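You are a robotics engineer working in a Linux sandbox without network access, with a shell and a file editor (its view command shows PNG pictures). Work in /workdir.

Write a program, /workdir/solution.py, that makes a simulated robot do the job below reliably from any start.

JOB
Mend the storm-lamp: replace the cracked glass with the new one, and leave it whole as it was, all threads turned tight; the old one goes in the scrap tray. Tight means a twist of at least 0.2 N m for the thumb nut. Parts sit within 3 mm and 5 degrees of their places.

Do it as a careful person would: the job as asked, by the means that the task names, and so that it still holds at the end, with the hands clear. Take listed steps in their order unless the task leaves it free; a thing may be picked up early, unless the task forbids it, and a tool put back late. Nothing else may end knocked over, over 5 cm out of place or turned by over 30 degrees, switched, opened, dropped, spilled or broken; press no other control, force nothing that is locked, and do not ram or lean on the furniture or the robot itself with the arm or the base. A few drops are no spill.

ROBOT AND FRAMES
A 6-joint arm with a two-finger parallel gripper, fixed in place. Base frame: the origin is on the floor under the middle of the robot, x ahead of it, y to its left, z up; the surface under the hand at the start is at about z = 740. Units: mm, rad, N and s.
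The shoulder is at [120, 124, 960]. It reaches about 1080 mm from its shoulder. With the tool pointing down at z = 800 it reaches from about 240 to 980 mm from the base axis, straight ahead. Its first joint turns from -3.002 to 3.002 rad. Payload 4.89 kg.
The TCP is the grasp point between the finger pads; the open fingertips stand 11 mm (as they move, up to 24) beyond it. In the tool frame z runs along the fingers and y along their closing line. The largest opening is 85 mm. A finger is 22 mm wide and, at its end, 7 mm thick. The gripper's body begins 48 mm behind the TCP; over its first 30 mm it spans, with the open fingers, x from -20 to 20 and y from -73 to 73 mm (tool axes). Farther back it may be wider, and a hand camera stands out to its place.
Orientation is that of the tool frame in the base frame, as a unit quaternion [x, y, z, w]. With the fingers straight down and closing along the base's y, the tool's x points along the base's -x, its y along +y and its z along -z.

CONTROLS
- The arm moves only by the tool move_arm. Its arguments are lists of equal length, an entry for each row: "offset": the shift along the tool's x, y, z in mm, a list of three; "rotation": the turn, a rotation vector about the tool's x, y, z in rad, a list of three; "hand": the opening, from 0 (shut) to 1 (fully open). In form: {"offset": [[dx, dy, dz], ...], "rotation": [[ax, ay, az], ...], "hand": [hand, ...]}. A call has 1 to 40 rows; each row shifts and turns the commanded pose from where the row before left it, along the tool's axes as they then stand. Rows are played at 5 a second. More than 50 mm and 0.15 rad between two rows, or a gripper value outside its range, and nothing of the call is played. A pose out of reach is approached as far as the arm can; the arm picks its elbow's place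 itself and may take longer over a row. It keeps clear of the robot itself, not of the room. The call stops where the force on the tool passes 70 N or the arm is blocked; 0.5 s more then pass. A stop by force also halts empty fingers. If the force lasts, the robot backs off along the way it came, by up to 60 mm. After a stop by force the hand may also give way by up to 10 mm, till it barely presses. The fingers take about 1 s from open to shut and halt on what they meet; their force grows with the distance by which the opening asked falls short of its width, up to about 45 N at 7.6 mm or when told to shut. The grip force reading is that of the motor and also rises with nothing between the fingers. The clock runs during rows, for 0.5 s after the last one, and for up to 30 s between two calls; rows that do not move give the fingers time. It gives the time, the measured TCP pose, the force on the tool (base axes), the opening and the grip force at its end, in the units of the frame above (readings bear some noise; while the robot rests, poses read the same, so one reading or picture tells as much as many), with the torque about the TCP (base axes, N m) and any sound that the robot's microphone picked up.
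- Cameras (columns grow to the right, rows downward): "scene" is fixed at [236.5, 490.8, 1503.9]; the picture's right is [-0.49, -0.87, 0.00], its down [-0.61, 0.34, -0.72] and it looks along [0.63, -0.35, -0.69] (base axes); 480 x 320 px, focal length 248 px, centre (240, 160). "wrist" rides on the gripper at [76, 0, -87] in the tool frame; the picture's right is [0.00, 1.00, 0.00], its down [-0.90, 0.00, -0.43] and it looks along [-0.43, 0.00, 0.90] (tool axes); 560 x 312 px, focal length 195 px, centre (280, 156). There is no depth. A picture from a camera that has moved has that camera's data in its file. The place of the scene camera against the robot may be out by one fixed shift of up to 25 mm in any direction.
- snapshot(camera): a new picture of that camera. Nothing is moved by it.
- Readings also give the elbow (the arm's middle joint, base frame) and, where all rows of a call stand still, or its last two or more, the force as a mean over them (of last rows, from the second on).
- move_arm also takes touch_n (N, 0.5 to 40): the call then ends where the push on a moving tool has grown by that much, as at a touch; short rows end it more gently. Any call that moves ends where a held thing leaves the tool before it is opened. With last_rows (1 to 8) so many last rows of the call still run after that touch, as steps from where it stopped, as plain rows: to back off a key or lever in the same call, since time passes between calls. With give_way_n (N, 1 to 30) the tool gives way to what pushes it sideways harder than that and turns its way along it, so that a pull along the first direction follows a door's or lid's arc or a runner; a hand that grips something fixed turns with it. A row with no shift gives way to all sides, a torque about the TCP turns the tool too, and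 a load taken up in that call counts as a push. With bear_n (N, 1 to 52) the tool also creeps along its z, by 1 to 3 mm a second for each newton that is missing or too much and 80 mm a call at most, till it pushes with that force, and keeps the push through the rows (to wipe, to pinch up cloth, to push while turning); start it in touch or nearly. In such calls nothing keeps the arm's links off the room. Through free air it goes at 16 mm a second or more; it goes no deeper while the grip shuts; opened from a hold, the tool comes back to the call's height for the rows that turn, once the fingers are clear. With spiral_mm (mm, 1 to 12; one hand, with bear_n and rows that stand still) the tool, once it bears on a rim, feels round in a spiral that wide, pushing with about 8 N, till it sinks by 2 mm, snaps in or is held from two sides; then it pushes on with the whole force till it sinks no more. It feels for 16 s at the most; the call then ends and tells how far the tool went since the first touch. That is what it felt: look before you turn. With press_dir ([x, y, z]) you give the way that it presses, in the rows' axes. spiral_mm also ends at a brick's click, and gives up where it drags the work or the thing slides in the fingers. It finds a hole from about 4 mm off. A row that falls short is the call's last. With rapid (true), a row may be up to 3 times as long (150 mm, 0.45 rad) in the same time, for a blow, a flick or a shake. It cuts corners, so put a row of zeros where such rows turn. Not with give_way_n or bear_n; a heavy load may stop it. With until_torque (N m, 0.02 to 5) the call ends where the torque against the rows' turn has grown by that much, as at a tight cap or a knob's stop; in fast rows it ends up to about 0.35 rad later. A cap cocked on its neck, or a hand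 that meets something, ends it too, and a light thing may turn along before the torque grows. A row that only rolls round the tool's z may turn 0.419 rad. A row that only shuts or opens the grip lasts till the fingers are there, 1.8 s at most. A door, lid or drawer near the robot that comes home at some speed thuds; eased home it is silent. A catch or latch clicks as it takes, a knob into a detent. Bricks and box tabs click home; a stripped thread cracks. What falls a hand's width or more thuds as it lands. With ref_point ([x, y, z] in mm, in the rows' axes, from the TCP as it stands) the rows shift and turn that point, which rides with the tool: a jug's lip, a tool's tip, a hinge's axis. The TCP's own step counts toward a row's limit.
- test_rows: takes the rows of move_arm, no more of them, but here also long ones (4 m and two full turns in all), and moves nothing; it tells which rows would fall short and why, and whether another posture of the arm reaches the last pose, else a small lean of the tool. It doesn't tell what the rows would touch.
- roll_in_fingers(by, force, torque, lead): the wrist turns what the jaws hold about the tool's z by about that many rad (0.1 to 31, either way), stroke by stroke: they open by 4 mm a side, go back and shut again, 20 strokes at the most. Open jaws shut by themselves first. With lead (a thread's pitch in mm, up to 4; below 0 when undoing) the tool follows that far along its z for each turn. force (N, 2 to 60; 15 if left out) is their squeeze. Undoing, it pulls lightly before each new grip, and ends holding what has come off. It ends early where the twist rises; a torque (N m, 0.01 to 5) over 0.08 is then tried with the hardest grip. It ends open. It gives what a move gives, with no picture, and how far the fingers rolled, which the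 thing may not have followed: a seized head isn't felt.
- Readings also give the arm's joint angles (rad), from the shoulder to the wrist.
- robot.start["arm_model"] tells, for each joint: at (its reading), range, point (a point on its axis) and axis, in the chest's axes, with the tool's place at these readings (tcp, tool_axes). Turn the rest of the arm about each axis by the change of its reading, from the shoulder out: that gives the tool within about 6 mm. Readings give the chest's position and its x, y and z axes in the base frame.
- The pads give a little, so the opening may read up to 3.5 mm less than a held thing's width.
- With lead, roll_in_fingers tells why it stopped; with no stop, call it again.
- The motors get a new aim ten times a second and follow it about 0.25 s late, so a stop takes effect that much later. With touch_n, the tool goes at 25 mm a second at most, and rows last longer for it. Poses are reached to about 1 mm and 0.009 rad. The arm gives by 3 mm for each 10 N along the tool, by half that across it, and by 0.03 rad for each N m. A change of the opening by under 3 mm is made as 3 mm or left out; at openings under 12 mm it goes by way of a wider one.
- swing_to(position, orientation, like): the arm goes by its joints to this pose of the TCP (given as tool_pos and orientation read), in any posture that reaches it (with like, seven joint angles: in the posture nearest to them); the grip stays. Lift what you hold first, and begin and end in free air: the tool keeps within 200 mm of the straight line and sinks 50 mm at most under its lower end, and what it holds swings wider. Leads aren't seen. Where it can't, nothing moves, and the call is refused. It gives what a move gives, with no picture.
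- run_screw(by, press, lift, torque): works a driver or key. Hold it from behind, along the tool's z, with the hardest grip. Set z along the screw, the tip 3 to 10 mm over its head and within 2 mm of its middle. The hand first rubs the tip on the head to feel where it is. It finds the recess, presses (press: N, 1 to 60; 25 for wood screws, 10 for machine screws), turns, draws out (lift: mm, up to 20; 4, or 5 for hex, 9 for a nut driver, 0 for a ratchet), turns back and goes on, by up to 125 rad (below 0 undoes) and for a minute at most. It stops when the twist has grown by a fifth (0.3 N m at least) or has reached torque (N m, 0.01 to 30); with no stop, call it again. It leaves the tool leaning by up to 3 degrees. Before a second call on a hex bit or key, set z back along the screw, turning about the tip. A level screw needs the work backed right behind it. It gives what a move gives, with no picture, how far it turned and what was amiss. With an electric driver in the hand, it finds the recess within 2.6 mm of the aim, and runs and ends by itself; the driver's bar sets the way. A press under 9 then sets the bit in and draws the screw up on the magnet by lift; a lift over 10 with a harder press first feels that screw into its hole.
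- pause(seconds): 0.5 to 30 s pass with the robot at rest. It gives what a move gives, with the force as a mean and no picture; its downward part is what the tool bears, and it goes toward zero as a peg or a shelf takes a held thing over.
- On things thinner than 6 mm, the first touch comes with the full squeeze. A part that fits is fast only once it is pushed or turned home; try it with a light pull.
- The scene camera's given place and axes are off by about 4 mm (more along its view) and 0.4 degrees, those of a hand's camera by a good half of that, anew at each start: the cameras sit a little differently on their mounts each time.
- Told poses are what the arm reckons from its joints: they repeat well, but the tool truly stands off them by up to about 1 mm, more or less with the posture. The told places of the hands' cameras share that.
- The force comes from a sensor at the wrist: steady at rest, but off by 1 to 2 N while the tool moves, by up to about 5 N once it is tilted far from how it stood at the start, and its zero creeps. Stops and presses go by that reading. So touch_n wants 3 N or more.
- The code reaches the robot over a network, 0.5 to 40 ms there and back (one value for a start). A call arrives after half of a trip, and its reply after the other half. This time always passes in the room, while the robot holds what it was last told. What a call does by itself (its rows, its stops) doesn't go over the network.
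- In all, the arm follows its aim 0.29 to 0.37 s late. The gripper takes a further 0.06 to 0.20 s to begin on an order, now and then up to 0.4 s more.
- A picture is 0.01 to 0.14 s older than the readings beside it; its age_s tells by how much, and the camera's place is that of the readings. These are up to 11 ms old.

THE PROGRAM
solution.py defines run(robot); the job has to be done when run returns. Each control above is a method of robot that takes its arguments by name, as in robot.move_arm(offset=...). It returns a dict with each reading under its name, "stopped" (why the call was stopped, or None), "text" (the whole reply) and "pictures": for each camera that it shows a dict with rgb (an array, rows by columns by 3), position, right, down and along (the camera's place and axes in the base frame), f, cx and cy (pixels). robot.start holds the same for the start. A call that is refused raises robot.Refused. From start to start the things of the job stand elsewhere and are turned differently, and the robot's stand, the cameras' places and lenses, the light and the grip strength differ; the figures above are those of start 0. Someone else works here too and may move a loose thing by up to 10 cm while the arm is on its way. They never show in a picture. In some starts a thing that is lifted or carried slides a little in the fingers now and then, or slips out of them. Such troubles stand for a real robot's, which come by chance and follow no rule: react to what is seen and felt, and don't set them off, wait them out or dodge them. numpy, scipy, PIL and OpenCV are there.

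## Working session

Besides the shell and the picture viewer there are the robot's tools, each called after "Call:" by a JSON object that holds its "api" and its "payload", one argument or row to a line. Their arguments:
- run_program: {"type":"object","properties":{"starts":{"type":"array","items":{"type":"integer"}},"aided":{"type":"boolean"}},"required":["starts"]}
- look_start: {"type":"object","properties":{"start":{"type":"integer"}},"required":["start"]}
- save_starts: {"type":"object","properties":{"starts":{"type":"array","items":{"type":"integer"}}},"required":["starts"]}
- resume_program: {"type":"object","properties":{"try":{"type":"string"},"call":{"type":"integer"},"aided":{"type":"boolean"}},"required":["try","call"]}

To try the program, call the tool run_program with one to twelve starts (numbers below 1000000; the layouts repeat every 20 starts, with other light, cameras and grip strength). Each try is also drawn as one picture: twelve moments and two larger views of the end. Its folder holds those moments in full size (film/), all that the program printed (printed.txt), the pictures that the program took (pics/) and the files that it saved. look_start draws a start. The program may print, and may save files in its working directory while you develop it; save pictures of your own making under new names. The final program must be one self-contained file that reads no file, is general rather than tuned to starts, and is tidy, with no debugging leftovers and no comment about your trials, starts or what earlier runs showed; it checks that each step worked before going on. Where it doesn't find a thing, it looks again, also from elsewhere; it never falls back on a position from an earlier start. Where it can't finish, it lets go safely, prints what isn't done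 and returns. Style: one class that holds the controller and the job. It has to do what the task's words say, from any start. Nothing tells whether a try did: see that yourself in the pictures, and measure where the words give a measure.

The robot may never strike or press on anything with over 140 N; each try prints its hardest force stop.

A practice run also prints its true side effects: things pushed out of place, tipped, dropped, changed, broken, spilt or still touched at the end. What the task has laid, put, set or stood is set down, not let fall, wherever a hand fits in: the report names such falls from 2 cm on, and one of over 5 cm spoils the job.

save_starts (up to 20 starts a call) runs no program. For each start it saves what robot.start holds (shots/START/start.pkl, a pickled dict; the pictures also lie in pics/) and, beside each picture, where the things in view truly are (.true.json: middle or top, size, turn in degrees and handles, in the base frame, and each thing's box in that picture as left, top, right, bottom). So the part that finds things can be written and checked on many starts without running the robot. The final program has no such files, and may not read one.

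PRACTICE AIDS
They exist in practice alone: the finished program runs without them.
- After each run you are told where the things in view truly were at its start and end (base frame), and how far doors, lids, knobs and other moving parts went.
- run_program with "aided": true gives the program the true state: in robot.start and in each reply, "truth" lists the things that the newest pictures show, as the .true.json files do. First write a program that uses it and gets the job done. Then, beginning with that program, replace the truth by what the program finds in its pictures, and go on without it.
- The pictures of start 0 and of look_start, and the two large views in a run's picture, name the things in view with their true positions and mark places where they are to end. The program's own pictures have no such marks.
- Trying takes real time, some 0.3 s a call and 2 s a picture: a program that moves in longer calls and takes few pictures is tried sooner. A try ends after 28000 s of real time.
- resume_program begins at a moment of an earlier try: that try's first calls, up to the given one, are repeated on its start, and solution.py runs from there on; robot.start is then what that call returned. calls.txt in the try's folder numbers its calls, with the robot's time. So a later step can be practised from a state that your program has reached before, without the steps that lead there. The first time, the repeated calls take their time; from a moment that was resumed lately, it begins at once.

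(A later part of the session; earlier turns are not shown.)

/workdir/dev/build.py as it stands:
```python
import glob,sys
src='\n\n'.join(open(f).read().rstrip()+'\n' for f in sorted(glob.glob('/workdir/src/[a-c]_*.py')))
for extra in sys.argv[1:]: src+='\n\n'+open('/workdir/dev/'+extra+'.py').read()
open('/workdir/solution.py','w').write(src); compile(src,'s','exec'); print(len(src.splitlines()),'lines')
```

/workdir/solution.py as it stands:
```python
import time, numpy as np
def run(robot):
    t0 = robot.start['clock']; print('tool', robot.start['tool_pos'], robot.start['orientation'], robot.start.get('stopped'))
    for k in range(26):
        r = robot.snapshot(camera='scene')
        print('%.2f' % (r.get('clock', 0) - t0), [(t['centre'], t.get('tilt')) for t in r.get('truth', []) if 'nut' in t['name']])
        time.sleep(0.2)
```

Call:
{"api": "resume_program", "payload": {
  "try": "045_start458811",
  "call": 235,
  "aided": true
}}

```text
start 458811: the program ran to its end; ended at 463 s after 26 calls; force stops 1, the hardest at 107 N; side effects: storm base was pushed out of place; picture: runs/046_start458811/film.png
truly, at the start (base frame, mm): new glass middle [593.0, 180.0, 790.0], turned 94.0 degrees; storm-lamp hood middle [600.0, 310.0, 899.0], turned -90.0 degrees; thumb nut middle [600.0, 370.0, 893.0], turned -90.0 degrees; thumb nut middle [600.0, 250.0, 893.0], turned -90.0 degrees; cracked glass middle [600.0, 310.0, 830.0], turned -90.0 degrees; scrap tray top [721.0, 546.0, 744.0], turned -111.0 degrees
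truly, at the end (base frame, mm): new glass middle [593.0, 180.0, 790.0], turned 94.0 degrees; storm-lamp hood middle [547.0, 338.0, 899.0], turned -37.0 degrees; thumb nut middle [414.0, 526.0, 749.0], turned -173.0 degrees; thumb nut middle [595.0, 302.0, 893.0], turned -37.0 degrees; cracked glass middle [548.0, 339.0, 830.0], turned -40.0 degrees; scrap tray top [721.0, 546.0, 744.0], turned -111.0 degrees; storm-lamp base middle [548.0, 339.0, 818.0], turned -37.0 degrees; scrap tray middle [721.0, 546.0, 755.0], turned -111.0 degrees; leaflet middle [895.0, 60.0, 873.0], turned -94.0 degrees
tool [657.3, 362.8, 766.0] [0.75, -0.621, -0.228, -0.007] stopped in row 19: the force on the tool passed its limit at 107 N (the readings are from after the stop); the commanded pose is now the measured one
-457.90 [([414.0, 526.0, 749.0], 180), ([595.0, 302.0, 893.0], 0)]
-457.90 [([414.0, 526.0, 749.0], 180), ([595.0, 302.0, 893.0], 0)]
-457.90 [([414.0, 526.0, 749.0], 180), ([595.0, 302.0, 893.0], 0)]
-457.90 [([414.0, 526.0, 749.0], 180), ([595.0, 302.0, 893.0], 0)]
-457.90 [([414.0, 526.0, 749.0], 180), ([595.0, 302.0, 893.0], 0)]
-457.90 [([414.0, 526.0, 749.0], 180), ([595.0, 302.0, 893.0], 0)]
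-457.90 [([414.0, 526.0, 749.0], 180), ([595.0, 302.0, 893.0], 0)]
-457.90 [([414.0, 526.0, 749.0], 180), ([595.0, 302.0, 893.0], 0)]
-457.90 [([414.0, 526.0, 749.0], 180), ([595.0, 302.0, 893.0], 0)]
-457.90 [([414.0, 526.0, 749.0], 180), ([595.0, 302.0, 893.0], 0)]
-457.90 [([414.0, 526.0, 749.0], 180), ([595.0, 302.0, 893.0], 0)]
-457.90 [([414.0, 526.0, 749.0], 180), ([595.0, 302.0, 893.0], 0)]
-457.90 [([414.0, 526.0, 749.0], 180), ([595.0, 302.0, 893.0], 0)]
-457.90 [([414.0, 526.0, 749.0], 180), ([595.0, 302.0, 893.0], 0)]
-457.90 [([414.0, 526.0, 749.0], 180), ([595.0, 302.0, 893.0], 0)]
-457.90 [([414.0, 526.0, 749.0], 180), ([595.0, 302.0, 893.0], 0)]
-457.90 [([414.0, 526.0, 749.0], 180), ([595.0, 302.0, 893.0], 0)]
-457.90 [([414.0, 526.0, 749.0], 180), ([595.0, 302.0, 893.0], 0)]
-457.90 [([414.0, 526.0, 749.0], 180), ([595.0, 302.0, 893.0], 0)]
-457.90 [([414.0, 526.0, 749.0], 180), ([595.0, 302.0, 893.0], 0)]
-457.90 [([414.0, 526.0, 749.0], 180), ([595.0, 302.0, 893.0], 0)]
-457.90 [([414.0, 526.0, 749.0], 180), ([595.0, 302.0, 893.0], 0)]
-457.90 [([414.0, 526.0, 749.0], 180), ([595.0, 302.0, 893.0], 0)]
-457.90 [([414.0, 526.0, 749.0], 180), ([595.0, 302.0, 893.0], 0)]
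-457.90 [([414.0, 526.0, 749.0], 180), ([595.0, 302.0, 893.0], 0)]
-457.90 [([414.0, 526.0, 749.0], 180), ([595.0, 302.0, 893.0], 0)]
```

Call:
{"api": "resume_program", "payload": {
  "try": "038_start152204",
  "call": 68,
  "aided": true
}}

```text
start 152204: the program ran to its end; ended at 146 s after 26 calls; force stops 0; side effects: storm nut1 on the floor; picture: runs/047_start152204/film.png
truly, at the start (base frame, mm): new glass middle [592.0, 100.0, 790.0], turned 125.0 degrees; storm-lamp hood middle [650.0, 260.0, 899.0], turned -90.0 degrees; thumb nut middle [650.0, 320.0, 893.0], turned -90.0 degrees; thumb nut middle [650.0, 200.0, 893.0], turned -90.0 degrees; cracked glass middle [650.0, 260.0, 830.0], turned -90.0 degrees; scrap tray top [736.0, 554.0, 744.0], turned -59.0 degrees; storm-lamp base middle [650.0, 260.0, 818.0], turned -90.0 degrees
truly, at the end (base frame, mm): new glass middle [592.0, 100.0, 790.0], turned 125.0 degrees; storm-lamp hood middle [650.0, 261.0, 899.0], turned -90.0 degrees; thumb nut middle [650.0, 201.0, 893.0], turned -90.0 degrees; cracked glass middle [650.0, 260.0, 830.0], turned -90.0 degrees; scrap tray top [736.0, 554.0, 744.0], turned -59.0 degrees; storm-lamp base middle [650.0, 261.0, 818.0], turned -90.0 degrees; scrap tray middle [736.0, 554.0, 755.0], turned -59.0 degrees; leaflet middle [904.0, -22.0, 873.0], turned -81.0 degrees
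tool [650.3, 318.9, 946.1] [1.0, 0.003, -0.002, 0.0] stopped in row 2: the held thing left the tool; the commanded pose is now the measured one
-140.30 [([693.0, 306.0, 834.0], 75), ([650.0, 201.0, 893.0], 0)]
-140.30 [([764.0, 376.0, 752.0], 48), ([650.0, 201.0, 893.0], 0)]
-140.30 [([834.0, 415.0, 753.0], 64), ([650.0, 201.0, 893.0], 0)]
-140.30 [([877.0, 457.0, 754.0], 91), ([650.0, 201.0, 893.0], 0)]
-140.30 [([912.0, 506.0, 754.0], 90), ([650.0, 201.0, 893.0], 0)]
-140.30 [([942.0, 549.0, 754.0], 90), ([650.0, 201.0, 893.0], 0)]
-140.30 [([972.0, 591.0, 754.0], 90), ([650.0, 201.0, 893.0], 0)]
-140.30 [([999.0, 629.0, 754.0], 90), ([650.0, 201.0, 893.0], 0)]
-140.30 [([1025.0, 666.0, 754.0], 90), ([650.0, 201.0, 893.0], 0)]
-140.30 [([1049.0, 700.0, 754.0], 90), ([650.0, 201.0, 893.0], 0)]
-140.30 [([1070.0, 730.0, 754.0], 90), ([650.0, 201.0, 893.0], 0)]
-140.30 [([1111.0, 751.0, 677.0], 96), ([650.0, 201.0, 893.0], 0)]
-140.30 [([1046.0, 769.0, 108.0], 97), ([650.0, 201.0, 893.0], 0)]
-140.30 [([982.0, 730.0, 141.0], 74), ([650.0, 201.0, 893.0], 0)]
-140.30 [([938.0, 673.0, 59.0], 86), ([650.0, 201.0, 893.0], 0)]
-140.30 [([947.0, 593.0, 19.0], 47), ([650.0, 201.0, 893.0], 0)]
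-140.30 [([918.0, 501.0, 15.0], 98), ([650.0, 201.0, 893.0], 0)]
-140.30 [([891.0, 424.0, 14.0], 90), ([650.0, 201.0, 893.0], 0)]
-140.30 [([865.0, 346.0, 14.0], 90), ([650.0, 201.0, 893.0], 0)]
-140.30 [([840.0, 271.0, 14.0], 90), ([650.0, 201.0, 893.0], 0)]
-140.30 [([817.0, 204.0, 14.0], 90), ([650.0, 201.0, 893.0], 0)]
-140.30 [([793.0, 133.0, 14.0], 90), ([650.0, 201.0, 893.0], 0)]
-140.30 [([770.0, 65.0, 14.0], 90), ([650.0, 201.0, 893.0], 0)]
-140.30 [([747.0, -1.0, 14.0], 90), ([650.0, 201.0, 893.0], 0)]
-140.30 [([726.0, -62.0, 14.0], 90), ([650.0, 201.0, 893.0], 0)]
-140.30 [([705.0, -123.0, 14.0], 90), ([650.0, 201.0, 893.0], 0)]
```

Call:
{"api": "resume_program", "payload": {
  "try": "025_start9848",
  "call": 120,
  "aided": true
}}

```text
start 9848: the program ran to its end; ended at 255 s after 26 calls; force stops 0; side effects: storm nut2 on the floor; picture: runs/048_start9848/film.png
truly, at the start (base frame, mm): new glass middle [566.0, 240.0, 790.0], turned -139.0 degrees; storm-lamp hood middle [600.0, 410.0, 899.0], turned -90.0 degrees; thumb nut middle [600.0, 470.0, 893.0], turned -90.0 degrees; thumb nut middle [600.0, 350.0, 893.0], turned -90.0 degrees; cracked glass middle [600.0, 410.0, 830.0], turned -90.0 degrees; scrap tray top [560.0, 718.0, 744.0], turned -80.0 degrees; leaflet middle [833.0, 107.0, 873.0], turned -100.0 degrees; storm-lamp base middle [600.0, 410.0, 818.0], turned -90.0 degrees
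truly, at the end (base frame, mm): new glass middle [567.0, 231.0, 790.0], turned -122.0 degrees; storm-lamp hood middle [600.0, 410.0, 899.0], turned -90.0 degrees; thumb nut middle [450.0, 409.0, 749.0], turned -45.0 degrees; cracked glass middle [600.0, 410.0, 830.0], turned -90.0 degrees; scrap tray top [560.0, 718.0, 744.0], turned -80.0 degrees; storm-lamp base middle [600.0, 410.0, 818.0], turned -90.0 degrees; leaflet middle [833.0, 107.0, 873.0], turned -100.0 degrees; scrap tray middle [560.0, 718.0, 755.0], turned -80.0 degrees
tool [550.5, 333.2, 948.2] [0.948, -0.317, 0.002, -0.002] stopped in row 6: the held thing left the tool; the commanded pose is now the measured one
-248.80 [([450.0, 409.0, 749.0], 0), ([364.0, 165.0, 754.0], 88)]
-248.80 [([450.0, 409.0, 749.0], 0), ([321.0, 203.0, 754.0], 90)]
-248.80 [([450.0, 409.0, 749.0], 0), ([283.0, 238.0, 754.0], 90)]
-248.80 [([450.0, 409.0, 749.0], 0), ([249.0, 270.0, 754.0], 90)]
-248.80 [([450.0, 409.0, 749.0], 0), ([216.0, 301.0, 754.0], 90)]
-248.80 [([450.0, 409.0, 749.0], 0), ([186.0, 330.0, 754.0], 90)]
-248.80 [([450.0, 409.0, 749.0], 0), ([139.0, 340.0, 606.0], 70)]
-248.80 [([450.0, 409.0, 749.0], 0), ([75.0, 383.0, 50.0], 94)]
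-248.80 [([450.0, 409.0, 749.0], 0), ([-72.0, 688.0, 16.0], 45)]
-248.80 [([450.0, 409.0, 749.0], 0), ([-150.0, 865.0, 30.0], 133)]
-248.80 [([450.0, 409.0, 749.0], 0), ([-214.0, 1027.0, 14.0], 52)]
-248.80 [([450.0, 409.0, 749.0], 0), ([-281.0, 1126.0, 22.0], 81)]
-248.80 [([450.0, 409.0, 749.0], 0), ([-365.0, 1148.0, 16.0], 104)]
-248.80 [([450.0, 409.0, 749.0], 0), ([-396.0, 1128.0, 10.0], 177)]
-248.80 [([450.0, 409.0, 749.0], 0), ([-393.0, 1126.0, 9.0], 180)]
-248.80 [([450.0, 409.0, 749.0], 0), ([-393.0, 1126.0, 9.0], 180)]
-248.80 [([450.0, 409.0, 749.0], 0), ([-393.0, 1126.0, 9.0], 180)]
-248.80 [([450.0, 409.0, 749.0], 0), ([-393.0, 1126.0, 9.0], 180)]
-248.80 [([450.0, 409.0, 749.0], 0), ([-393.0, 1126.0, 9.0], 180)]
-248.80 [([450.0, 409.0, 749.0], 0), ([-393.0, 1126.0, 9.0], 180)]
-248.80 [([450.0, 409.0, 749.0], 0), ([-393.0, 1126.0, 9.0], 180)]
-248.80 [([450.0, 409.0, 749.0], 0), ([-393.0, 1126.0, 9.0], 180)]
-248.80 [([450.0, 409.0, 749.0], 0), ([-393.0, 1126.0, 9.0], 180)]
-248.80 [([450.0, 409.0, 749.0], 0), ([-393.0, 1126.0, 9.0], 180)]
-248.80 [([450.0, 409.0, 749.0], 0), ([-393.0, 1126.0, 9.0], 180)]
-248.80 [([450.0, 409.0, 749.0], 0), ([-393.0, 1126.0, 9.0], 180)]
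```

```bash
cd /workdir && python dev/build.py && md5sum solution.py && cp solution.py sol_049.py && awk 'length>120' solution.py | wc -l && python -m pyflakes solution.py 2>&1 | head; diff <(cat src_032/c_job.py) src/c_job.py
```

```text
1457 lines
46f72aea3fc18471f4cf417f6f909466  solution.py
0
python3.13: No module named pyflakes
23,26c23,27
<         # entry is how far over its seat it stops when it misses, fair a good enough fit of its outline.
<         glass = dict(area=4500, fair=0.42, width=56, gape=FULLY_OPEN, pinch=82, depth=0, entry=8)
<         hood = dict(area=5200, fair=0.65, width=44, gape=64, pinch=44, depth=-3, entry=16)
<         nut = dict(area=520, fair=0.5, width=26.5, gape=38, pinch=12.5, depth=15.5, entry=6)
---
>         # entry is how far over its seat it stops when it misses, thread how far it can be screwed down from there,
>         # and fair a good enough fit of its outline.
>         glass = dict(area=4500, fair=0.42, width=56, gape=FULLY_OPEN, pinch=82, depth=0, entry=8, thread=0)
>         hood = dict(area=5200, fair=0.65, width=44, gape=64, pinch=44, depth=-3, entry=16, thread=0)
>         nut = dict(area=520, fair=0.5, width=26.5, gape=38, pinch=12.5, depth=15.5, entry=6, thread=6)
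56c57
<         """Whether the later steps depend on one that has failed."""
---
>         """Whether the later steps depend on one that has failed; a part seen to be off the lamp is not in their way."""
58c59
<             return part.seat is not None
---
>             return lowest(part) > TABLE + GLASS_SEAT / 2
184a186,187
>             if self.comes_free(nut):
>                 return
186c189
<             if nut.seat[2, 3] >= THREAD_START and self.comes_free(nut):
---
>             if self.comes_free(nut):
192c195,197
<         """Pull lightly on the held nut, and go back if the thread still holds it."""
---
>         """Pull lightly on a held nut that is at the end of its thread, and go back if the thread still holds it."""
>         if nut.seat[2, 3] < THREAD_START:
>             return False
329c334
<             part.lost = part.seat is None
---
>             part.seat, part.lost = None, True
556,558c561,564
<             if self.sits(part, part.home, views):
<                 part.seat, part.lost = part.home, False
<                 return self.place_lamp(self.base.pose)
---
>             for seat in (shifted(part.home, -sunk * UP) for sunk in range(0, part.thread + 1, 3)):
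>                 if self.sits(part, seat, views):
>                     part.seat, part.lost = seat, False
>                     return self.place_lamp(self.base.pose)
714,716c720,722
<                 if self.reading["opening"] < part.width / 2 or "left the tool" in (stopped or ""):
<                     self.held, self.opening, part.lost = None, part.gape, True
<                     raise RuntimeError(f"the {part.name} has slipped out of the fingers")
---
>             if part is not None and (self.reading["opening"] < part.width / 2 or "left the tool" in (stopped or "")):
>                 self.held, self.opening, part.seat, part.lost = None, part.gape, None, True
>                 raise RuntimeError(f"the {part.name} has slipped out of the fingers")
```

Call:
{"api": "run_program", "payload": {
  "starts": [700116,710217,720318,730419,740500,750601,760702,770803,780904,791005,801106,811207]
}}

```text
start 700116: the program ran to its end; ended at 705 s after 388 calls; force stops 0; side effects: none; picture: runs/049_start700116/film.png
truly, at the start (base frame, mm): new glass middle [576.0, 144.0, 790.0], turned 80.0 degrees; storm-lamp hood middle [600.0, 310.0, 899.0], turned -90.0 degrees; thumb nut middle [600.0, 370.0, 893.0], turned -90.0 degrees; cracked glass middle [600.0, 310.0, 830.0], turned -90.0 degrees; scrap tray top [585.0, 603.0, 744.0], turned -93.0 degrees
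truly, at the end (base frame, mm): new glass middle [599.0, 310.0, 830.0], turned 75.0 degrees; storm-lamp hood middle [599.0, 310.0, 899.0], turned -90.0 degrees; thumb nut middle [600.0, 370.0, 893.0], turned -7.0 degrees; thumb nut middle [600.0, 250.0, 893.0], turned 10.0 degrees; cracked glass middle [584.0, 606.0, 794.0], turned -94.0 degrees; scrap tray top [585.0, 603.0, 744.0], turned -93.0 degrees; storm-lamp base middle [600.0, 310.0, 818.0], turned -90.0 degrees
The lamp is mended and the cracked glass is scrapped.

start 710217: the program ran to its end; ended at 713 s after 380 calls; force stops 0; side effects: none; picture: runs/049_start710217/film.png
truly, at the start (base frame, mm): new glass middle [565.0, 222.0, 790.0], turned -50.0 degrees; storm-lamp hood middle [600.0, 410.0, 899.0], turned -90.0 degrees; thumb nut middle [600.0, 470.0, 893.0], turned -90.0 degrees; thumb nut middle [600.0, 350.0, 893.0], turned -90.0 degrees; cracked glass middle [600.0, 410.0, 830.0], turned -90.0 degrees; scrap tray top [574.0, 618.0, 744.0], turned -121.0 degrees; storm-lamp base middle [600.0, 410.0, 818.0], turned -90.0 degrees
truly, at the end (base frame, mm): new glass middle [599.0, 409.0, 830.0], turned -66.0 degrees; storm-lamp hood middle [600.0, 409.0, 899.0], turned -91.0 degrees; thumb nut middle [600.0, 469.0, 893.0], turned -6.0 degrees; thumb nut middle [599.0, 349.0, 893.0], turned -38.0 degrees; cracked glass middle [575.0, 621.0, 794.0], turned -100.0 degrees; scrap tray top [574.0, 618.0, 744.0], turned -121.0 degrees; storm-lamp base middle [600.0, 409.0, 818.0], turned -91.0 degrees; scrap tray middle [574.0, 618.0, 755.0], turned -121.0 degrees
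The lamp is mended and the cracked glass is scrapped.

start 720318: the program ran to its end; ended at 765 s after 432 calls; force stops 0; side effects: none; picture: runs/049_start720318/film.png
truly, at the start (base frame, mm): new glass middle [628.0, 35.0, 790.0], turned 142.0 degrees; storm-lamp hood middle [600.0, 210.0, 899.0], turned -90.0 degrees; thumb nut middle [600.0, 270.0, 893.0], turned -90.0 degrees; thumb nut middle [600.0, 150.0, 893.0], turned -90.0 degrees; cracked glass middle [600.0, 210.0, 830.0], turned -90.0 degrees; scrap tray top [715.0, 525.0, 744.0], turned -59.0 degrees; leaflet middle [899.0, -52.0, 873.0], turned -90.0 degrees
truly, at the end (base frame, mm): new glass middle [600.0, 210.0, 830.0], turned 156.0 degrees; storm-lamp hood middle [600.0, 211.0, 899.0], turned -89.0 degrees; thumb nut middle [600.0, 270.0, 893.0], turned -13.0 degrees; thumb nut middle [600.0, 150.0, 893.0], turned -86.0 degrees; cracked glass middle [715.0, 526.0, 794.0], turned -104.0 degrees; scrap tray top [715.0, 525.0, 744.0], turned -59.0 degrees; storm-lamp base middle [600.0, 210.0, 818.0], turned -90.0 degrees
The lamp is mended and the cracked glass is scrapped.

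start 730419: the program ran to its end; ended at 729 s after 402 calls; force stops 0; side effects: none; picture: runs/049_start730419/film.png
truly, at the start (base frame, mm): new glass middle [533.0, -275.0, 790.0], turned 96.0 degrees; storm-lamp hood middle [600.0, 10.0, 899.0], turned -90.0 degrees; thumb nut middle [600.0, 70.0, 893.0], turned -90.0 degrees; thumb nut middle [600.0, -50.0, 893.0], turned -90.0 degrees; cracked glass middle [600.0, 10.0, 830.0], turned -90.0 degrees; scrap tray top [569.0, 263.0, 744.0], turned -124.0 degrees; scrap tray middle [569.0, 263.0, 755.0], turned -124.0 degrees; storm-lamp base middle [600.0, 10.0, 818.0], turned -90.0 degrees
truly, at the end (base frame, mm): new glass middle [599.0, 9.0, 830.0], turned 31.0 degrees; storm-lamp hood middle [599.0, 9.0, 899.0], turned -90.0 degrees; thumb nut middle [600.0, 69.0, 893.0], turned 176.0 degrees; thumb nut middle [599.0, -51.0, 893.0], turned -105.0 degrees; cracked glass middle [570.0, 266.0, 794.0], turned -100.0 degrees; scrap tray top [569.0, 263.0, 744.0], turned -124.0 degrees; storm-lamp base middle [600.0, 9.0, 818.0], turned -90.0 degrees; leaflet middle [798.0, -163.0, 873.0], turned -91.0 degrees; scrap tray middle [569.0, 263.0, 755.0], turned -124.0 degrees
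The lamp is mended and the cracked glass is scrapped.

start 740500: the program ran to its end; ended at 698 s after 376 calls; force stops 0; side effects: none; picture: runs/049_start740500/film.png
truly, at the start (base frame, mm): new glass middle [668.0, -60.0, 790.0], turned -167.0 degrees; storm-lamp hood middle [650.0, 210.0, 899.0], turned -90.0 degrees; thumb nut middle [650.0, 270.0, 893.0], turned -90.0 degrees; thumb nut middle [650.0, 150.0, 893.0], turned -90.0 degrees; cracked glass middle [650.0, 210.0, 830.0], turned -90.0 degrees; scrap tray top [671.0, 494.0, 744.0], turned -60.0 degrees; leaflet middle [880.0, -124.0, 873.0], turned -99.0 degrees
truly, at the end (base frame, mm): new glass middle [650.0, 209.0, 830.0], turned 100.0 degrees; storm-lamp hood middle [650.0, 209.0, 899.0], turned -91.0 degrees; thumb nut middle [651.0, 270.0, 893.0], turned -17.0 degrees; thumb nut middle [649.0, 150.0, 893.0], turned 10.0 degrees; cracked glass middle [671.0, 497.0, 794.0], turned -105.0 degrees; scrap tray top [671.0, 494.0, 744.0], turned -60.0 degrees; storm-lamp base middle [650.0, 210.0, 818.0], turned -91.0 degrees
The lamp is mended and the cracked glass is scrapped.

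start 750601: the program ran to its end; ended at 686 s after 371 calls; force stops 0; side effects: none; picture: runs/049_start750601/film.png
truly, at the start (base frame, mm): new glass middle [537.0, 177.0, 790.0], turned 23.0 degrees; storm-lamp hood middle [600.0, 360.0, 899.0], turned -90.0 degrees; thumb nut middle [600.0, 420.0, 893.0], turned -90.0 degrees; thumb nut middle [600.0, 300.0, 893.0], turned -90.0 degrees; cracked glass middle [600.0, 360.0, 830.0], turned -90.0 degrees; scrap tray top [552.0, 677.0, 744.0], turned -62.0 degrees; leaflet middle [839.0, 70.0, 873.0], turned -97.0 degrees
truly, at the end (base frame, mm): new glass middle [599.0, 361.0, 830.0], turned -9.0 degrees; storm-lamp hood middle [599.0, 361.0, 899.0], turned -91.0 degrees; thumb nut middle [600.0, 421.0, 893.0], turned -17.0 degrees; thumb nut middle [599.0, 301.0, 893.0], turned -39.0 degrees; cracked glass middle [556.0, 681.0, 794.0], turned -105.0 degrees; scrap tray top [552.0, 677.0, 744.0], turned -62.0 degrees; storm-lamp base middle [600.0, 361.0, 818.0], turned -91.0 degrees
The lamp is mended and the cracked glass is scrapped.

start 760702: the program ran to its end; ended at 744 s after 409 calls; force stops 0; side effects: none; picture: runs/049_start760702/film.png
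truly, at the start (base frame, mm): new glass middle [618.0, 48.0, 790.0], turned 118.0 degrees; storm-lamp hood middle [600.0, 210.0, 899.0], turned -90.0 degrees; thumb nut middle [600.0, 270.0, 893.0], turned -90.0 degrees; thumb nut middle [600.0, 150.0, 893.0], turned -90.0 degrees; cracked glass middle [600.0, 210.0, 830.0], turned -90.0 degrees; scrap tray top [727.0, 485.0, 744.0], turned -96.0 degrees; storm-lamp base middle [600.0, 210.0, 818.0], turned -90.0 degrees
truly, at the end (base frame, mm): new glass middle [600.0, 210.0, 830.0], turned 126.0 degrees; storm-lamp hood middle [600.0, 209.0, 899.0], turned -90.0 degrees; thumb nut middle [600.0, 270.0, 893.0], turned -17.0 degrees; thumb nut middle [601.0, 150.0, 893.0], turned -125.0 degrees; cracked glass middle [729.0, 487.0, 794.0], turned -94.0 degrees; scrap tray top [727.0, 485.0, 744.0], turned -96.0 degrees; storm-lamp base middle [600.0, 210.0, 818.0], turned -90.0 degrees
The lamp is mended and the cracked glass is scrapped.

start 770803: the program ran to its end; ended at 901 s after 509 calls; force stops 0; side effects: none; picture: runs/049_start770803/film.png
truly, at the start (base frame, mm): new glass middle [615.0, 102.0, 790.0], turned -9.0 degrees; storm-lamp hood middle [600.0, 260.0, 899.0], turned -90.0 degrees; thumb nut middle [600.0, 320.0, 893.0], turned -90.0 degrees; thumb nut middle [600.0, 200.0, 893.0], turned -90.0 degrees; cracked glass middle [600.0, 260.0, 830.0], turned -90.0 degrees; scrap tray top [580.0, 545.0, 744.0], turned -60.0 degrees
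truly, at the end (base frame, mm): new glass middle [599.0, 261.0, 830.0], turned -32.0 degrees; storm-lamp hood middle [598.0, 262.0, 899.0], turned -93.0 degrees; thumb nut middle [601.0, 321.0, 893.0], turned -6.0 degrees; thumb nut middle [596.0, 201.0, 893.0], turned 8.0 degrees; cracked glass middle [578.0, 546.0, 794.0], turned -104.0 degrees; scrap tray top [580.0, 545.0, 744.0], turned -60.0 degrees; storm-lamp base middle [598.0, 261.0, 818.0], turned -92.0 degrees; scrap tray middle [580.0, 545.0, 755.0], turned -60.0 degrees
Setback (fit the hood): the hood does not go into its place.
The lamp is mended and the cracked glass is scrapped.

start 780904: the program ran to its end; ended at 707 s after 370 calls; force stops 0; side effects: none; picture: runs/049_start780904/film.png
truly, at the start (base frame, mm): new glass middle [592.0, 100.0, 790.0], turned 125.0 degrees; storm-lamp hood middle [650.0, 260.0, 899.0], turned -90.0 degrees; thumb nut middle [650.0, 320.0, 893.0], turned -90.0 degrees; thumb nut middle [650.0, 200.0, 893.0], turned -90.0 degrees; cracked glass middle [650.0, 260.0, 830.0], turned -90.0 degrees; scrap tray top [736.0, 554.0, 744.0], turned -59.0 degrees; storm-lamp base middle [650.0, 260.0, 818.0], turned -90.0 degrees
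truly, at the end (base frame, mm): new glass middle [649.0, 261.0, 830.0], turned 142.0 degrees; storm-lamp hood middle [648.0, 260.0, 899.0], turned -90.0 degrees; thumb nut middle [649.0, 320.0, 893.0], turned 1.0 degrees; thumb nut middle [649.0, 200.0, 893.0], turned 20.0 degrees; cracked glass middle [736.0, 555.0, 794.0], turned -105.0 degrees; scrap tray top [736.0, 554.0, 744.0], turned -59.0 degrees; storm-lamp base middle [649.0, 260.0, 818.0], turned -90.0 degrees
The lamp is mended and the cracked glass is scrapped.

start 791005: the program ran to its end; ended at 719 s after 373 calls; force stops 0; side effects: none; picture: runs/049_start791005/film.png
truly, at the start (base frame, mm): new glass middle [674.0, 154.0, 790.0], turned -174.0 degrees; storm-lamp hood middle [650.0, 360.0, 899.0], turned -90.0 degrees; thumb nut middle [650.0, 420.0, 893.0], turned -90.0 degrees; thumb nut middle [650.0, 300.0, 893.0], turned -90.0 degrees; cracked glass middle [650.0, 360.0, 830.0], turned -90.0 degrees; scrap tray top [632.0, 688.0, 744.0], turned -107.0 degrees
truly, at the end (base frame, mm): new glass middle [650.0, 360.0, 830.0], turned -178.0 degrees; storm-lamp hood middle [649.0, 361.0, 899.0], turned -91.0 degrees; thumb nut middle [650.0, 420.0, 893.0], turned -6.0 degrees; thumb nut middle [649.0, 300.0, 893.0], turned 8.0 degrees; cracked glass middle [635.0, 690.0, 794.0], turned -16.0 degrees; scrap tray top [632.0, 688.0, 744.0], turned -107.0 degrees; storm-lamp base middle [650.0, 360.0, 818.0], turned -90.0 degrees
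The lamp is mended and the cracked glass is scrapped.

start 801106: the program ran to its end; ended at 757 s after 414 calls; force stops 0; side effects: none; picture: runs/049_start801106/film.png
truly, at the start (base frame, mm): new glass middle [675.0, 223.0, 790.0], turned -95.0 degrees; storm-lamp hood middle [650.0, 410.0, 899.0], turned -90.0 degrees; thumb nut middle [650.0, 470.0, 893.0], turned -90.0 degrees; thumb nut middle [650.0, 350.0, 893.0], turned -90.0 degrees; cracked glass middle [650.0, 410.0, 830.0], turned -90.0 degrees; scrap tray top [691.0, 599.0, 744.0], turned -100.0 degrees
truly, at the end (base frame, mm): new glass middle [649.0, 408.0, 830.0], turned -117.0 degrees; storm-lamp hood middle [649.0, 409.0, 899.0], turned -91.0 degrees; thumb nut middle [651.0, 468.0, 893.0], turned -11.0 degrees; thumb nut middle [649.0, 348.0, 893.0], turned 19.0 degrees; cracked glass middle [695.0, 602.0, 794.0], turned -122.0 degrees; scrap tray top [691.0, 599.0, 744.0], turned -100.0 degrees; storm-lamp base middle [650.0, 408.0, 818.0], turned -91.0 degrees; scrap tray middle [691.0, 599.0, 755.0], turned -100.0 degrees
The lamp is mended and the cracked glass is scrapped.

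start 811207: the program ran to its end; ended at 719 s after 399 calls; force stops 0; side effects: none; picture: runs/049_start811207/film.png
truly, at the start (base frame, mm): new glass middle [599.0, -39.0, 790.0], turned 11.0 degrees; storm-lamp hood middle [650.0, 260.0, 899.0], turned -90.0 degrees; thumb nut middle [650.0, 320.0, 893.0], turned -90.0 degrees; thumb nut middle [650.0, 200.0, 893.0], turned -90.0 degrees; cracked glass middle [650.0, 260.0, 830.0], turned -90.0 degrees; scrap tray top [561.0, 457.0, 744.0], turned -96.0 degrees
truly, at the end (base frame, mm): new glass middle [650.0, 260.0, 830.0], turned 25.0 degrees; storm-lamp hood middle [650.0, 261.0, 899.0], turned -91.0 degrees; thumb nut middle [651.0, 320.0, 893.0], turned -28.0 degrees; thumb nut middle [649.0, 201.0, 893.0], turned -51.0 degrees; cracked glass middle [566.0, 461.0, 794.0], turned -116.0 degrees; scrap tray top [561.0, 457.0, 744.0], turned -96.0 degrees; storm-lamp base middle [650.0, 261.0, 818.0], turned -91.0 degrees; scrap tray middle [561.0, 457.0, 755.0], turned -96.0 degrees
The lamp is mended and the cracked glass is scrapped.
```

```bash
cd /workdir && d=runs/049_start770803; awk '{t=$2; if (NR>1 && $1>215 && $1<420) printf "%s:%.1f%s ", $1, t-p, ($4=="snapshot"?"s":""); p=t} END {print ""}' $d/calls.txt; ls $d/pics | grep png | tr '\n' ' '; cat dev/mont.py
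```

```text
216:1.0 217:1.1 218:1.4 219:0.9 220:1.1 221:1.0 222:1.1 223:1.0 224:3.6 225:1.5 226:0.8 227:1.1 228:1.1 229:1.0 230:1.1 231:3.4 232:1.4 233:0.9 234:1.1 235:1.0 236:1.1 237:1.0 238:3.5 239:1.5 240:1.1 241:1.0 242:1.1 243:2.3 244:1.2 245:1.1 246:1.0 247:3.3 248:1.5 249:1.1 250:1.0 251:1.1 252:1.1 253:2.0 254:1.0 255:1.5 256:1.1 257:2.3 258:0.0s 259:2.4 260:0.0s 261:2.5 262:1.1 263:1.8 264:1.1 265:1.0 266:1.1 267:1.9 268:1.0 269:1.1 270:1.1 271:2.1 272:1.0 273:1.1 274:1.9 275:1.1 276:1.0 277:1.1 278:1.8 279:1.1 280:1.1 281:1.0 282:1.9 283:1.1 284:1.0 285:1.1 286:1.7 287:1.1 288:1.1 289:1.1 290:1.0 291:1.1 292:2.1 293:1.0 294:1.1 295:1.1 296:1.0 297:1.1 298:2.1 299:1.3 300:1.0 301:1.1 302:1.1 303:1.0 304:2.0 305:1.1 306:1.0 307:1.1 308:1.1 309:1.0 310:1.9 311:1.1 312:1.1 313:1.8 314:1.1 315:1.0 316:1.1 317:1.1 318:1.0 319:2.3 320:1.1 321:1.4 322:1.1 323:1.7 324:4.7 325:0.0s 326:1.8 327:2.1 328:1.3 329:1.5 330:0.0s 331:1.3 332:2.9 333:0.0s 334:5.8 335:0.0s 336:1.4 337:5.9 338:0.0s 339:1.4 340:1.9 341:0.0s 342:3.4 343:0.0s 344:4.6 345:0.0s 346:3.1 347:2.5 348:0.0s 349:2.8 350:0.0s 351:2.2 352:1.5 353:1.1 354:4.3 355:0.0s 356:2.6 357:0.0s 358:2.5 359:1.1 360:1.1 361:4.6 362:1.2 363:1.7 364:1.3 365:2.7 366:0.0s 367:5.7 368:0.0s 369:1.5 370:0.0s 371:5.8 372:0.0s 373:1.8 374:2.7 375:0.0s 376:2.2 377:0.0s 378:1.4 379:1.4 380:1.1 381:2.7 382:0.0s 383:2.5 384:0.0s 385:1.2 386:2.1 387:1.0 388:2.4 389:1.3 390:1.8 391:1.1 392:1.5 393:3.7 394:1.2 395:3.7 396:1.4 397:3.8 398:1.3 399:3.6 400:1.5 401:3.7 402:1.2 403:3.7 404:1.1 405:1.4 406:3.7 407:1.0 408:3.7 409:1.1 410:1.2 411:3.7 412:1.2 413:3.7 414:1.5 415:3.7 416:1.3 417:3.7 418:1.0 419:1.1 
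000_scene.png 000_wrist.png 001_scene.png 003_wrist.png 006_wrist.png 008_wrist.png 010_wrist.png 013_wrist.png 015_wrist.png 018_wrist.png 021_wrist.png 023_wrist.png 026_wrist.png 029_wrist.png 032_wrist.png 035_wrist.png 038_wrist.png 042_wrist.png 089_wrist.png 094_wrist.png 098_wrist.png 101_wrist.png 104_wrist.png 106_wrist.png 149_wrist.png 155_wrist.png 159_wrist.png 162_wrist.png 165_wrist.png 167_wrist.png 173_wrist.png 178_wrist.png 181_wrist.png 184_wrist.png 186_wrist.png 188_wrist.png 191_wrist.png 197_wrist.png 204_wrist.png 206_wrist.png 208_wrist.png 210_wrist.png 212_wrist.png 218_wrist.png 220_wrist.png 231_wrist.png 233_wrist.png 234_wrist.png 236_wrist.png 240_wrist.png 243_wrist.png 248_wrist.png 250_wrist.png 299_wrist.png 301_wrist.png 369_wrist.png 374_wrist.png 378_wrist.png 380_wrist.png 383_wrist.png 386_wrist.png 388_wrist.png 390_wrist.png 394_wrist.png 396_wrist.png 401_wrist.png 403_wrist.png 413_wrist.png 415_wrist.png 417_wrist.png 419_wrist.png 422_wrist.png 424_wrist.png 429_wrist.png 431_wrist.png 484_wrist.png 486_wrist.png 488_wrist.png 490_wrist.png 493_wrist.png 495_wrist.png 501_wrist.png 503_wrist.png 554_wrist.png 556_wrist.png 558_wrist.png 560_wrist.png 562_wrist.png import sys
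from PIL import Image, ImageDraw
def mont(files,out,cols=2,scale=1.5,crop=None):
    ims=[Image.open(f).convert('RGB') for f in files]
    if crop: ims=[i.crop(crop) for i in ims]
    ims=[i.resize((int(i.width*scale),int(i.height*scale)),Image.BICUBIC) for i in ims]
    w=max(i.width for i in ims);h=max(i.height for i in ims)
    M=Image.new('RGB',(w*cols,h*((len(ims)+cols-1)//cols)))
    for k,(i,f) in enumerate(zip(ims,files)):
        ImageDraw.Draw(i).text((3,3),'/'.join(f.split('/')[-3::2]),fill=(255,255,0))
        M.paste(i,((k%cols)*w,(k//cols)*h))
    M.save(out)
if __name__=='__main__':
    out=sys.argv[1];cols=int(sys.argv[2]);sc=float(sys.argv[3]);f=sys.argv[4:]
    crop=None
    if ',' in f[0]: crop=tuple(map(int,f[0].split(',')));f=f[1:]
    mont(f,out,cols,sc,crop)
```

View /workdir/runs/049_start770803/film.png

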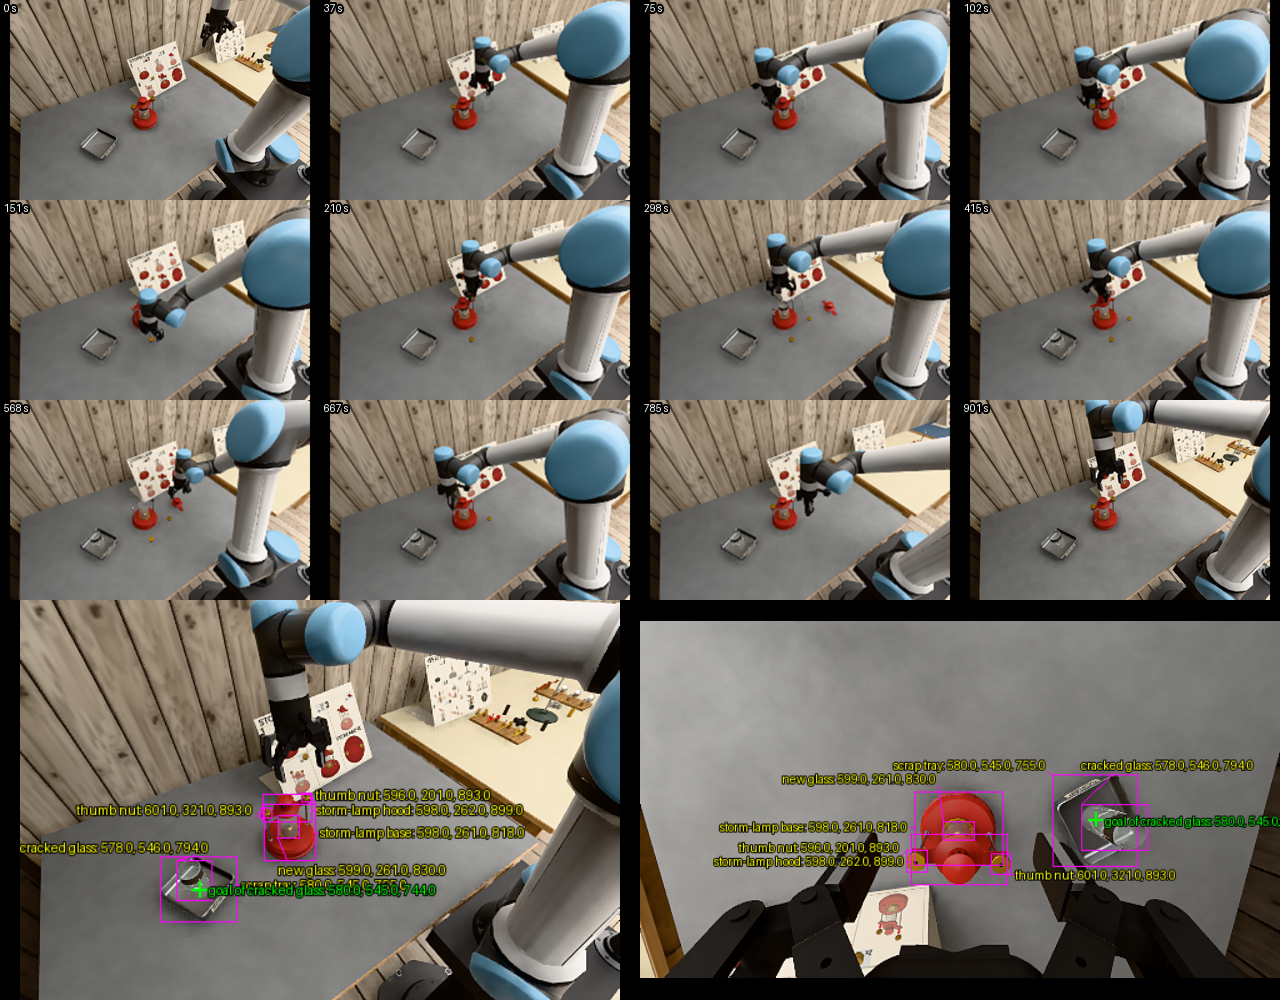

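```bash
cd /workdir && d=runs/049_start770803/pics; python dev/mont.py /tmp/m.png 3 1.6 150,60,410,312 $d/{243,248,250,299,301,369,394,396,401}_wrist.png; sed -n 203,226p runs/049_start770803/calls.txt | tr '\n' ';'
```

```text
203 393.9 s move_arm;204 396.6 s move_arm;205 396.6 s snapshot;206 398.9 s move_arm;207 400.3 s move_arm;208 401.4 s move_arm;209 405.1 s move_arm;210 405.1 s snapshot;211 407.7 s move_arm;212 407.7 s snapshot;213 410.3 s move_arm;214 411.3 s move_arm;215 412.4 s move_arm;216 413.4 s move_arm;217 414.5 s move_arm;218 415.9 s move_arm;219 416.8 s move_arm;220 417.9 s move_arm;221 418.9 s move_arm;222 420.0 s move_arm;223 421.0 s move_arm;224 424.6 s move_arm;225 426.1 s move_arm;226 426.9 s move_arm;
```

View /tmp/m.png

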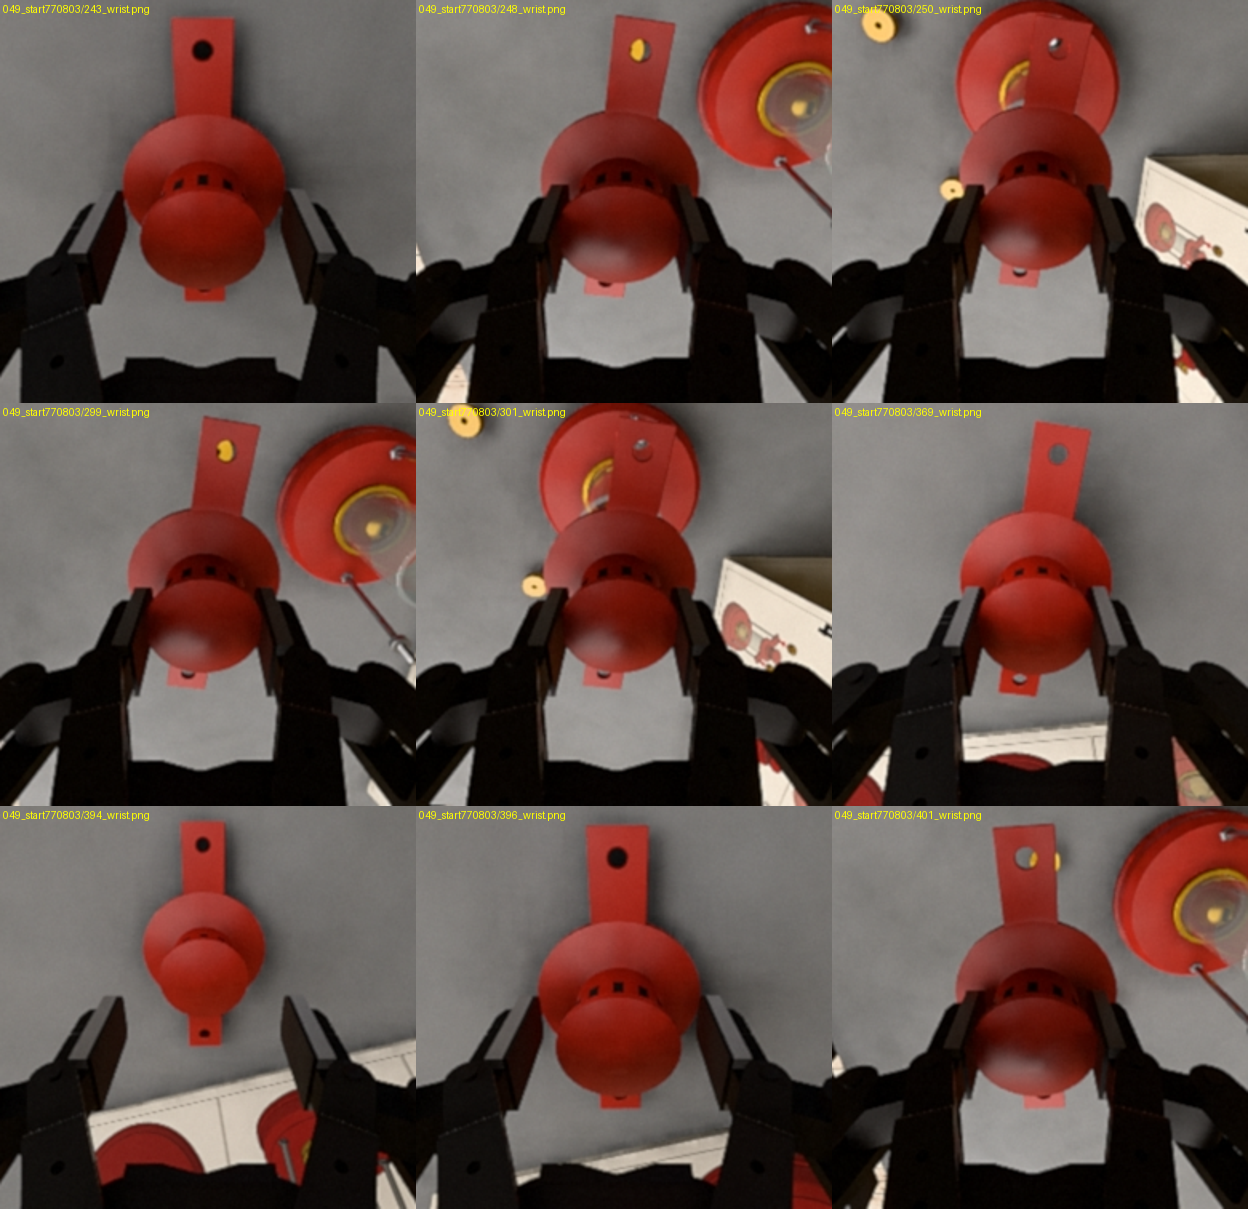

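```bash
cd /workdir && grep -h "check_grasp hood" runs/02[4-9]*/log.txt runs/03*/log.txt runs/04*/log.txt 2>/dev/null | awk '{print $6}' | sort | uniq -c; grep -A7 "check_grasp hood True" runs/0[1-4]*/log.txt | grep -E "check_grasp|insert|Setback|feel" | cut -c1-200 | tail -40; grep -h "check_grasp hood False" runs/02[4-9]*/log.txt runs/04*/log.txt | cut -c15-120 | tail -24
```

```text
(no output)
```

```bash
cd /workdir && ls runs/*/log.txt | wc -l; grep -h "check_grasp" runs/*/log.txt | tail -5; grep -n "check_grasp" dev/log.py | cut -c1-250
```

```text
59
  818 c351 p124    check_grasp False (0.7 0.4 -41.1 h4.9 l0.3) [1.0, 1.0, 1.0, 1.0, 1.0, 1.0, 1.0, 1.0, 1.0, 0.98]
  856 c373 p131   check_grasp False (1.3 0.7 -82.1 h-179.9 l0.2) [0.65, 0.32, 0.33, 0.4, 0.22, 0.3, 0.28, 0.41, 0.27, 0.59]
  893 c394 p137   check_grasp False (-0.3 -0.1 -81.0 h156.5 l0.1) [0.87, 0.88, 0.65, 0.87, 0.66, 0.21, 0.5, 0.49, 0.26, 0.84]
  939 c420 p145   check_grasp False (0.8 0.1 -41.4 h0.2 l0.2) [0.98, 0.98, 0.97, 0.98, 0.98, 0.98, 0.98, 0.98, 0.98, 0.99]
  987 c450 p153   check_grasp False (0.8 -0.4 -28.2 h-113.4 l0.1) [0.86, 0.86, 0.86, 0.86, 0.86, 0.86, 0.12, 0.87, 0.12, 0.72]
42:_wrap('check_grasp', lambda s, a, r: '%s %s%s' % (r, _p(pose_of(turn=np.diag([-1., 1, -1])) @ s.grasp), _true(s.held)))
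```

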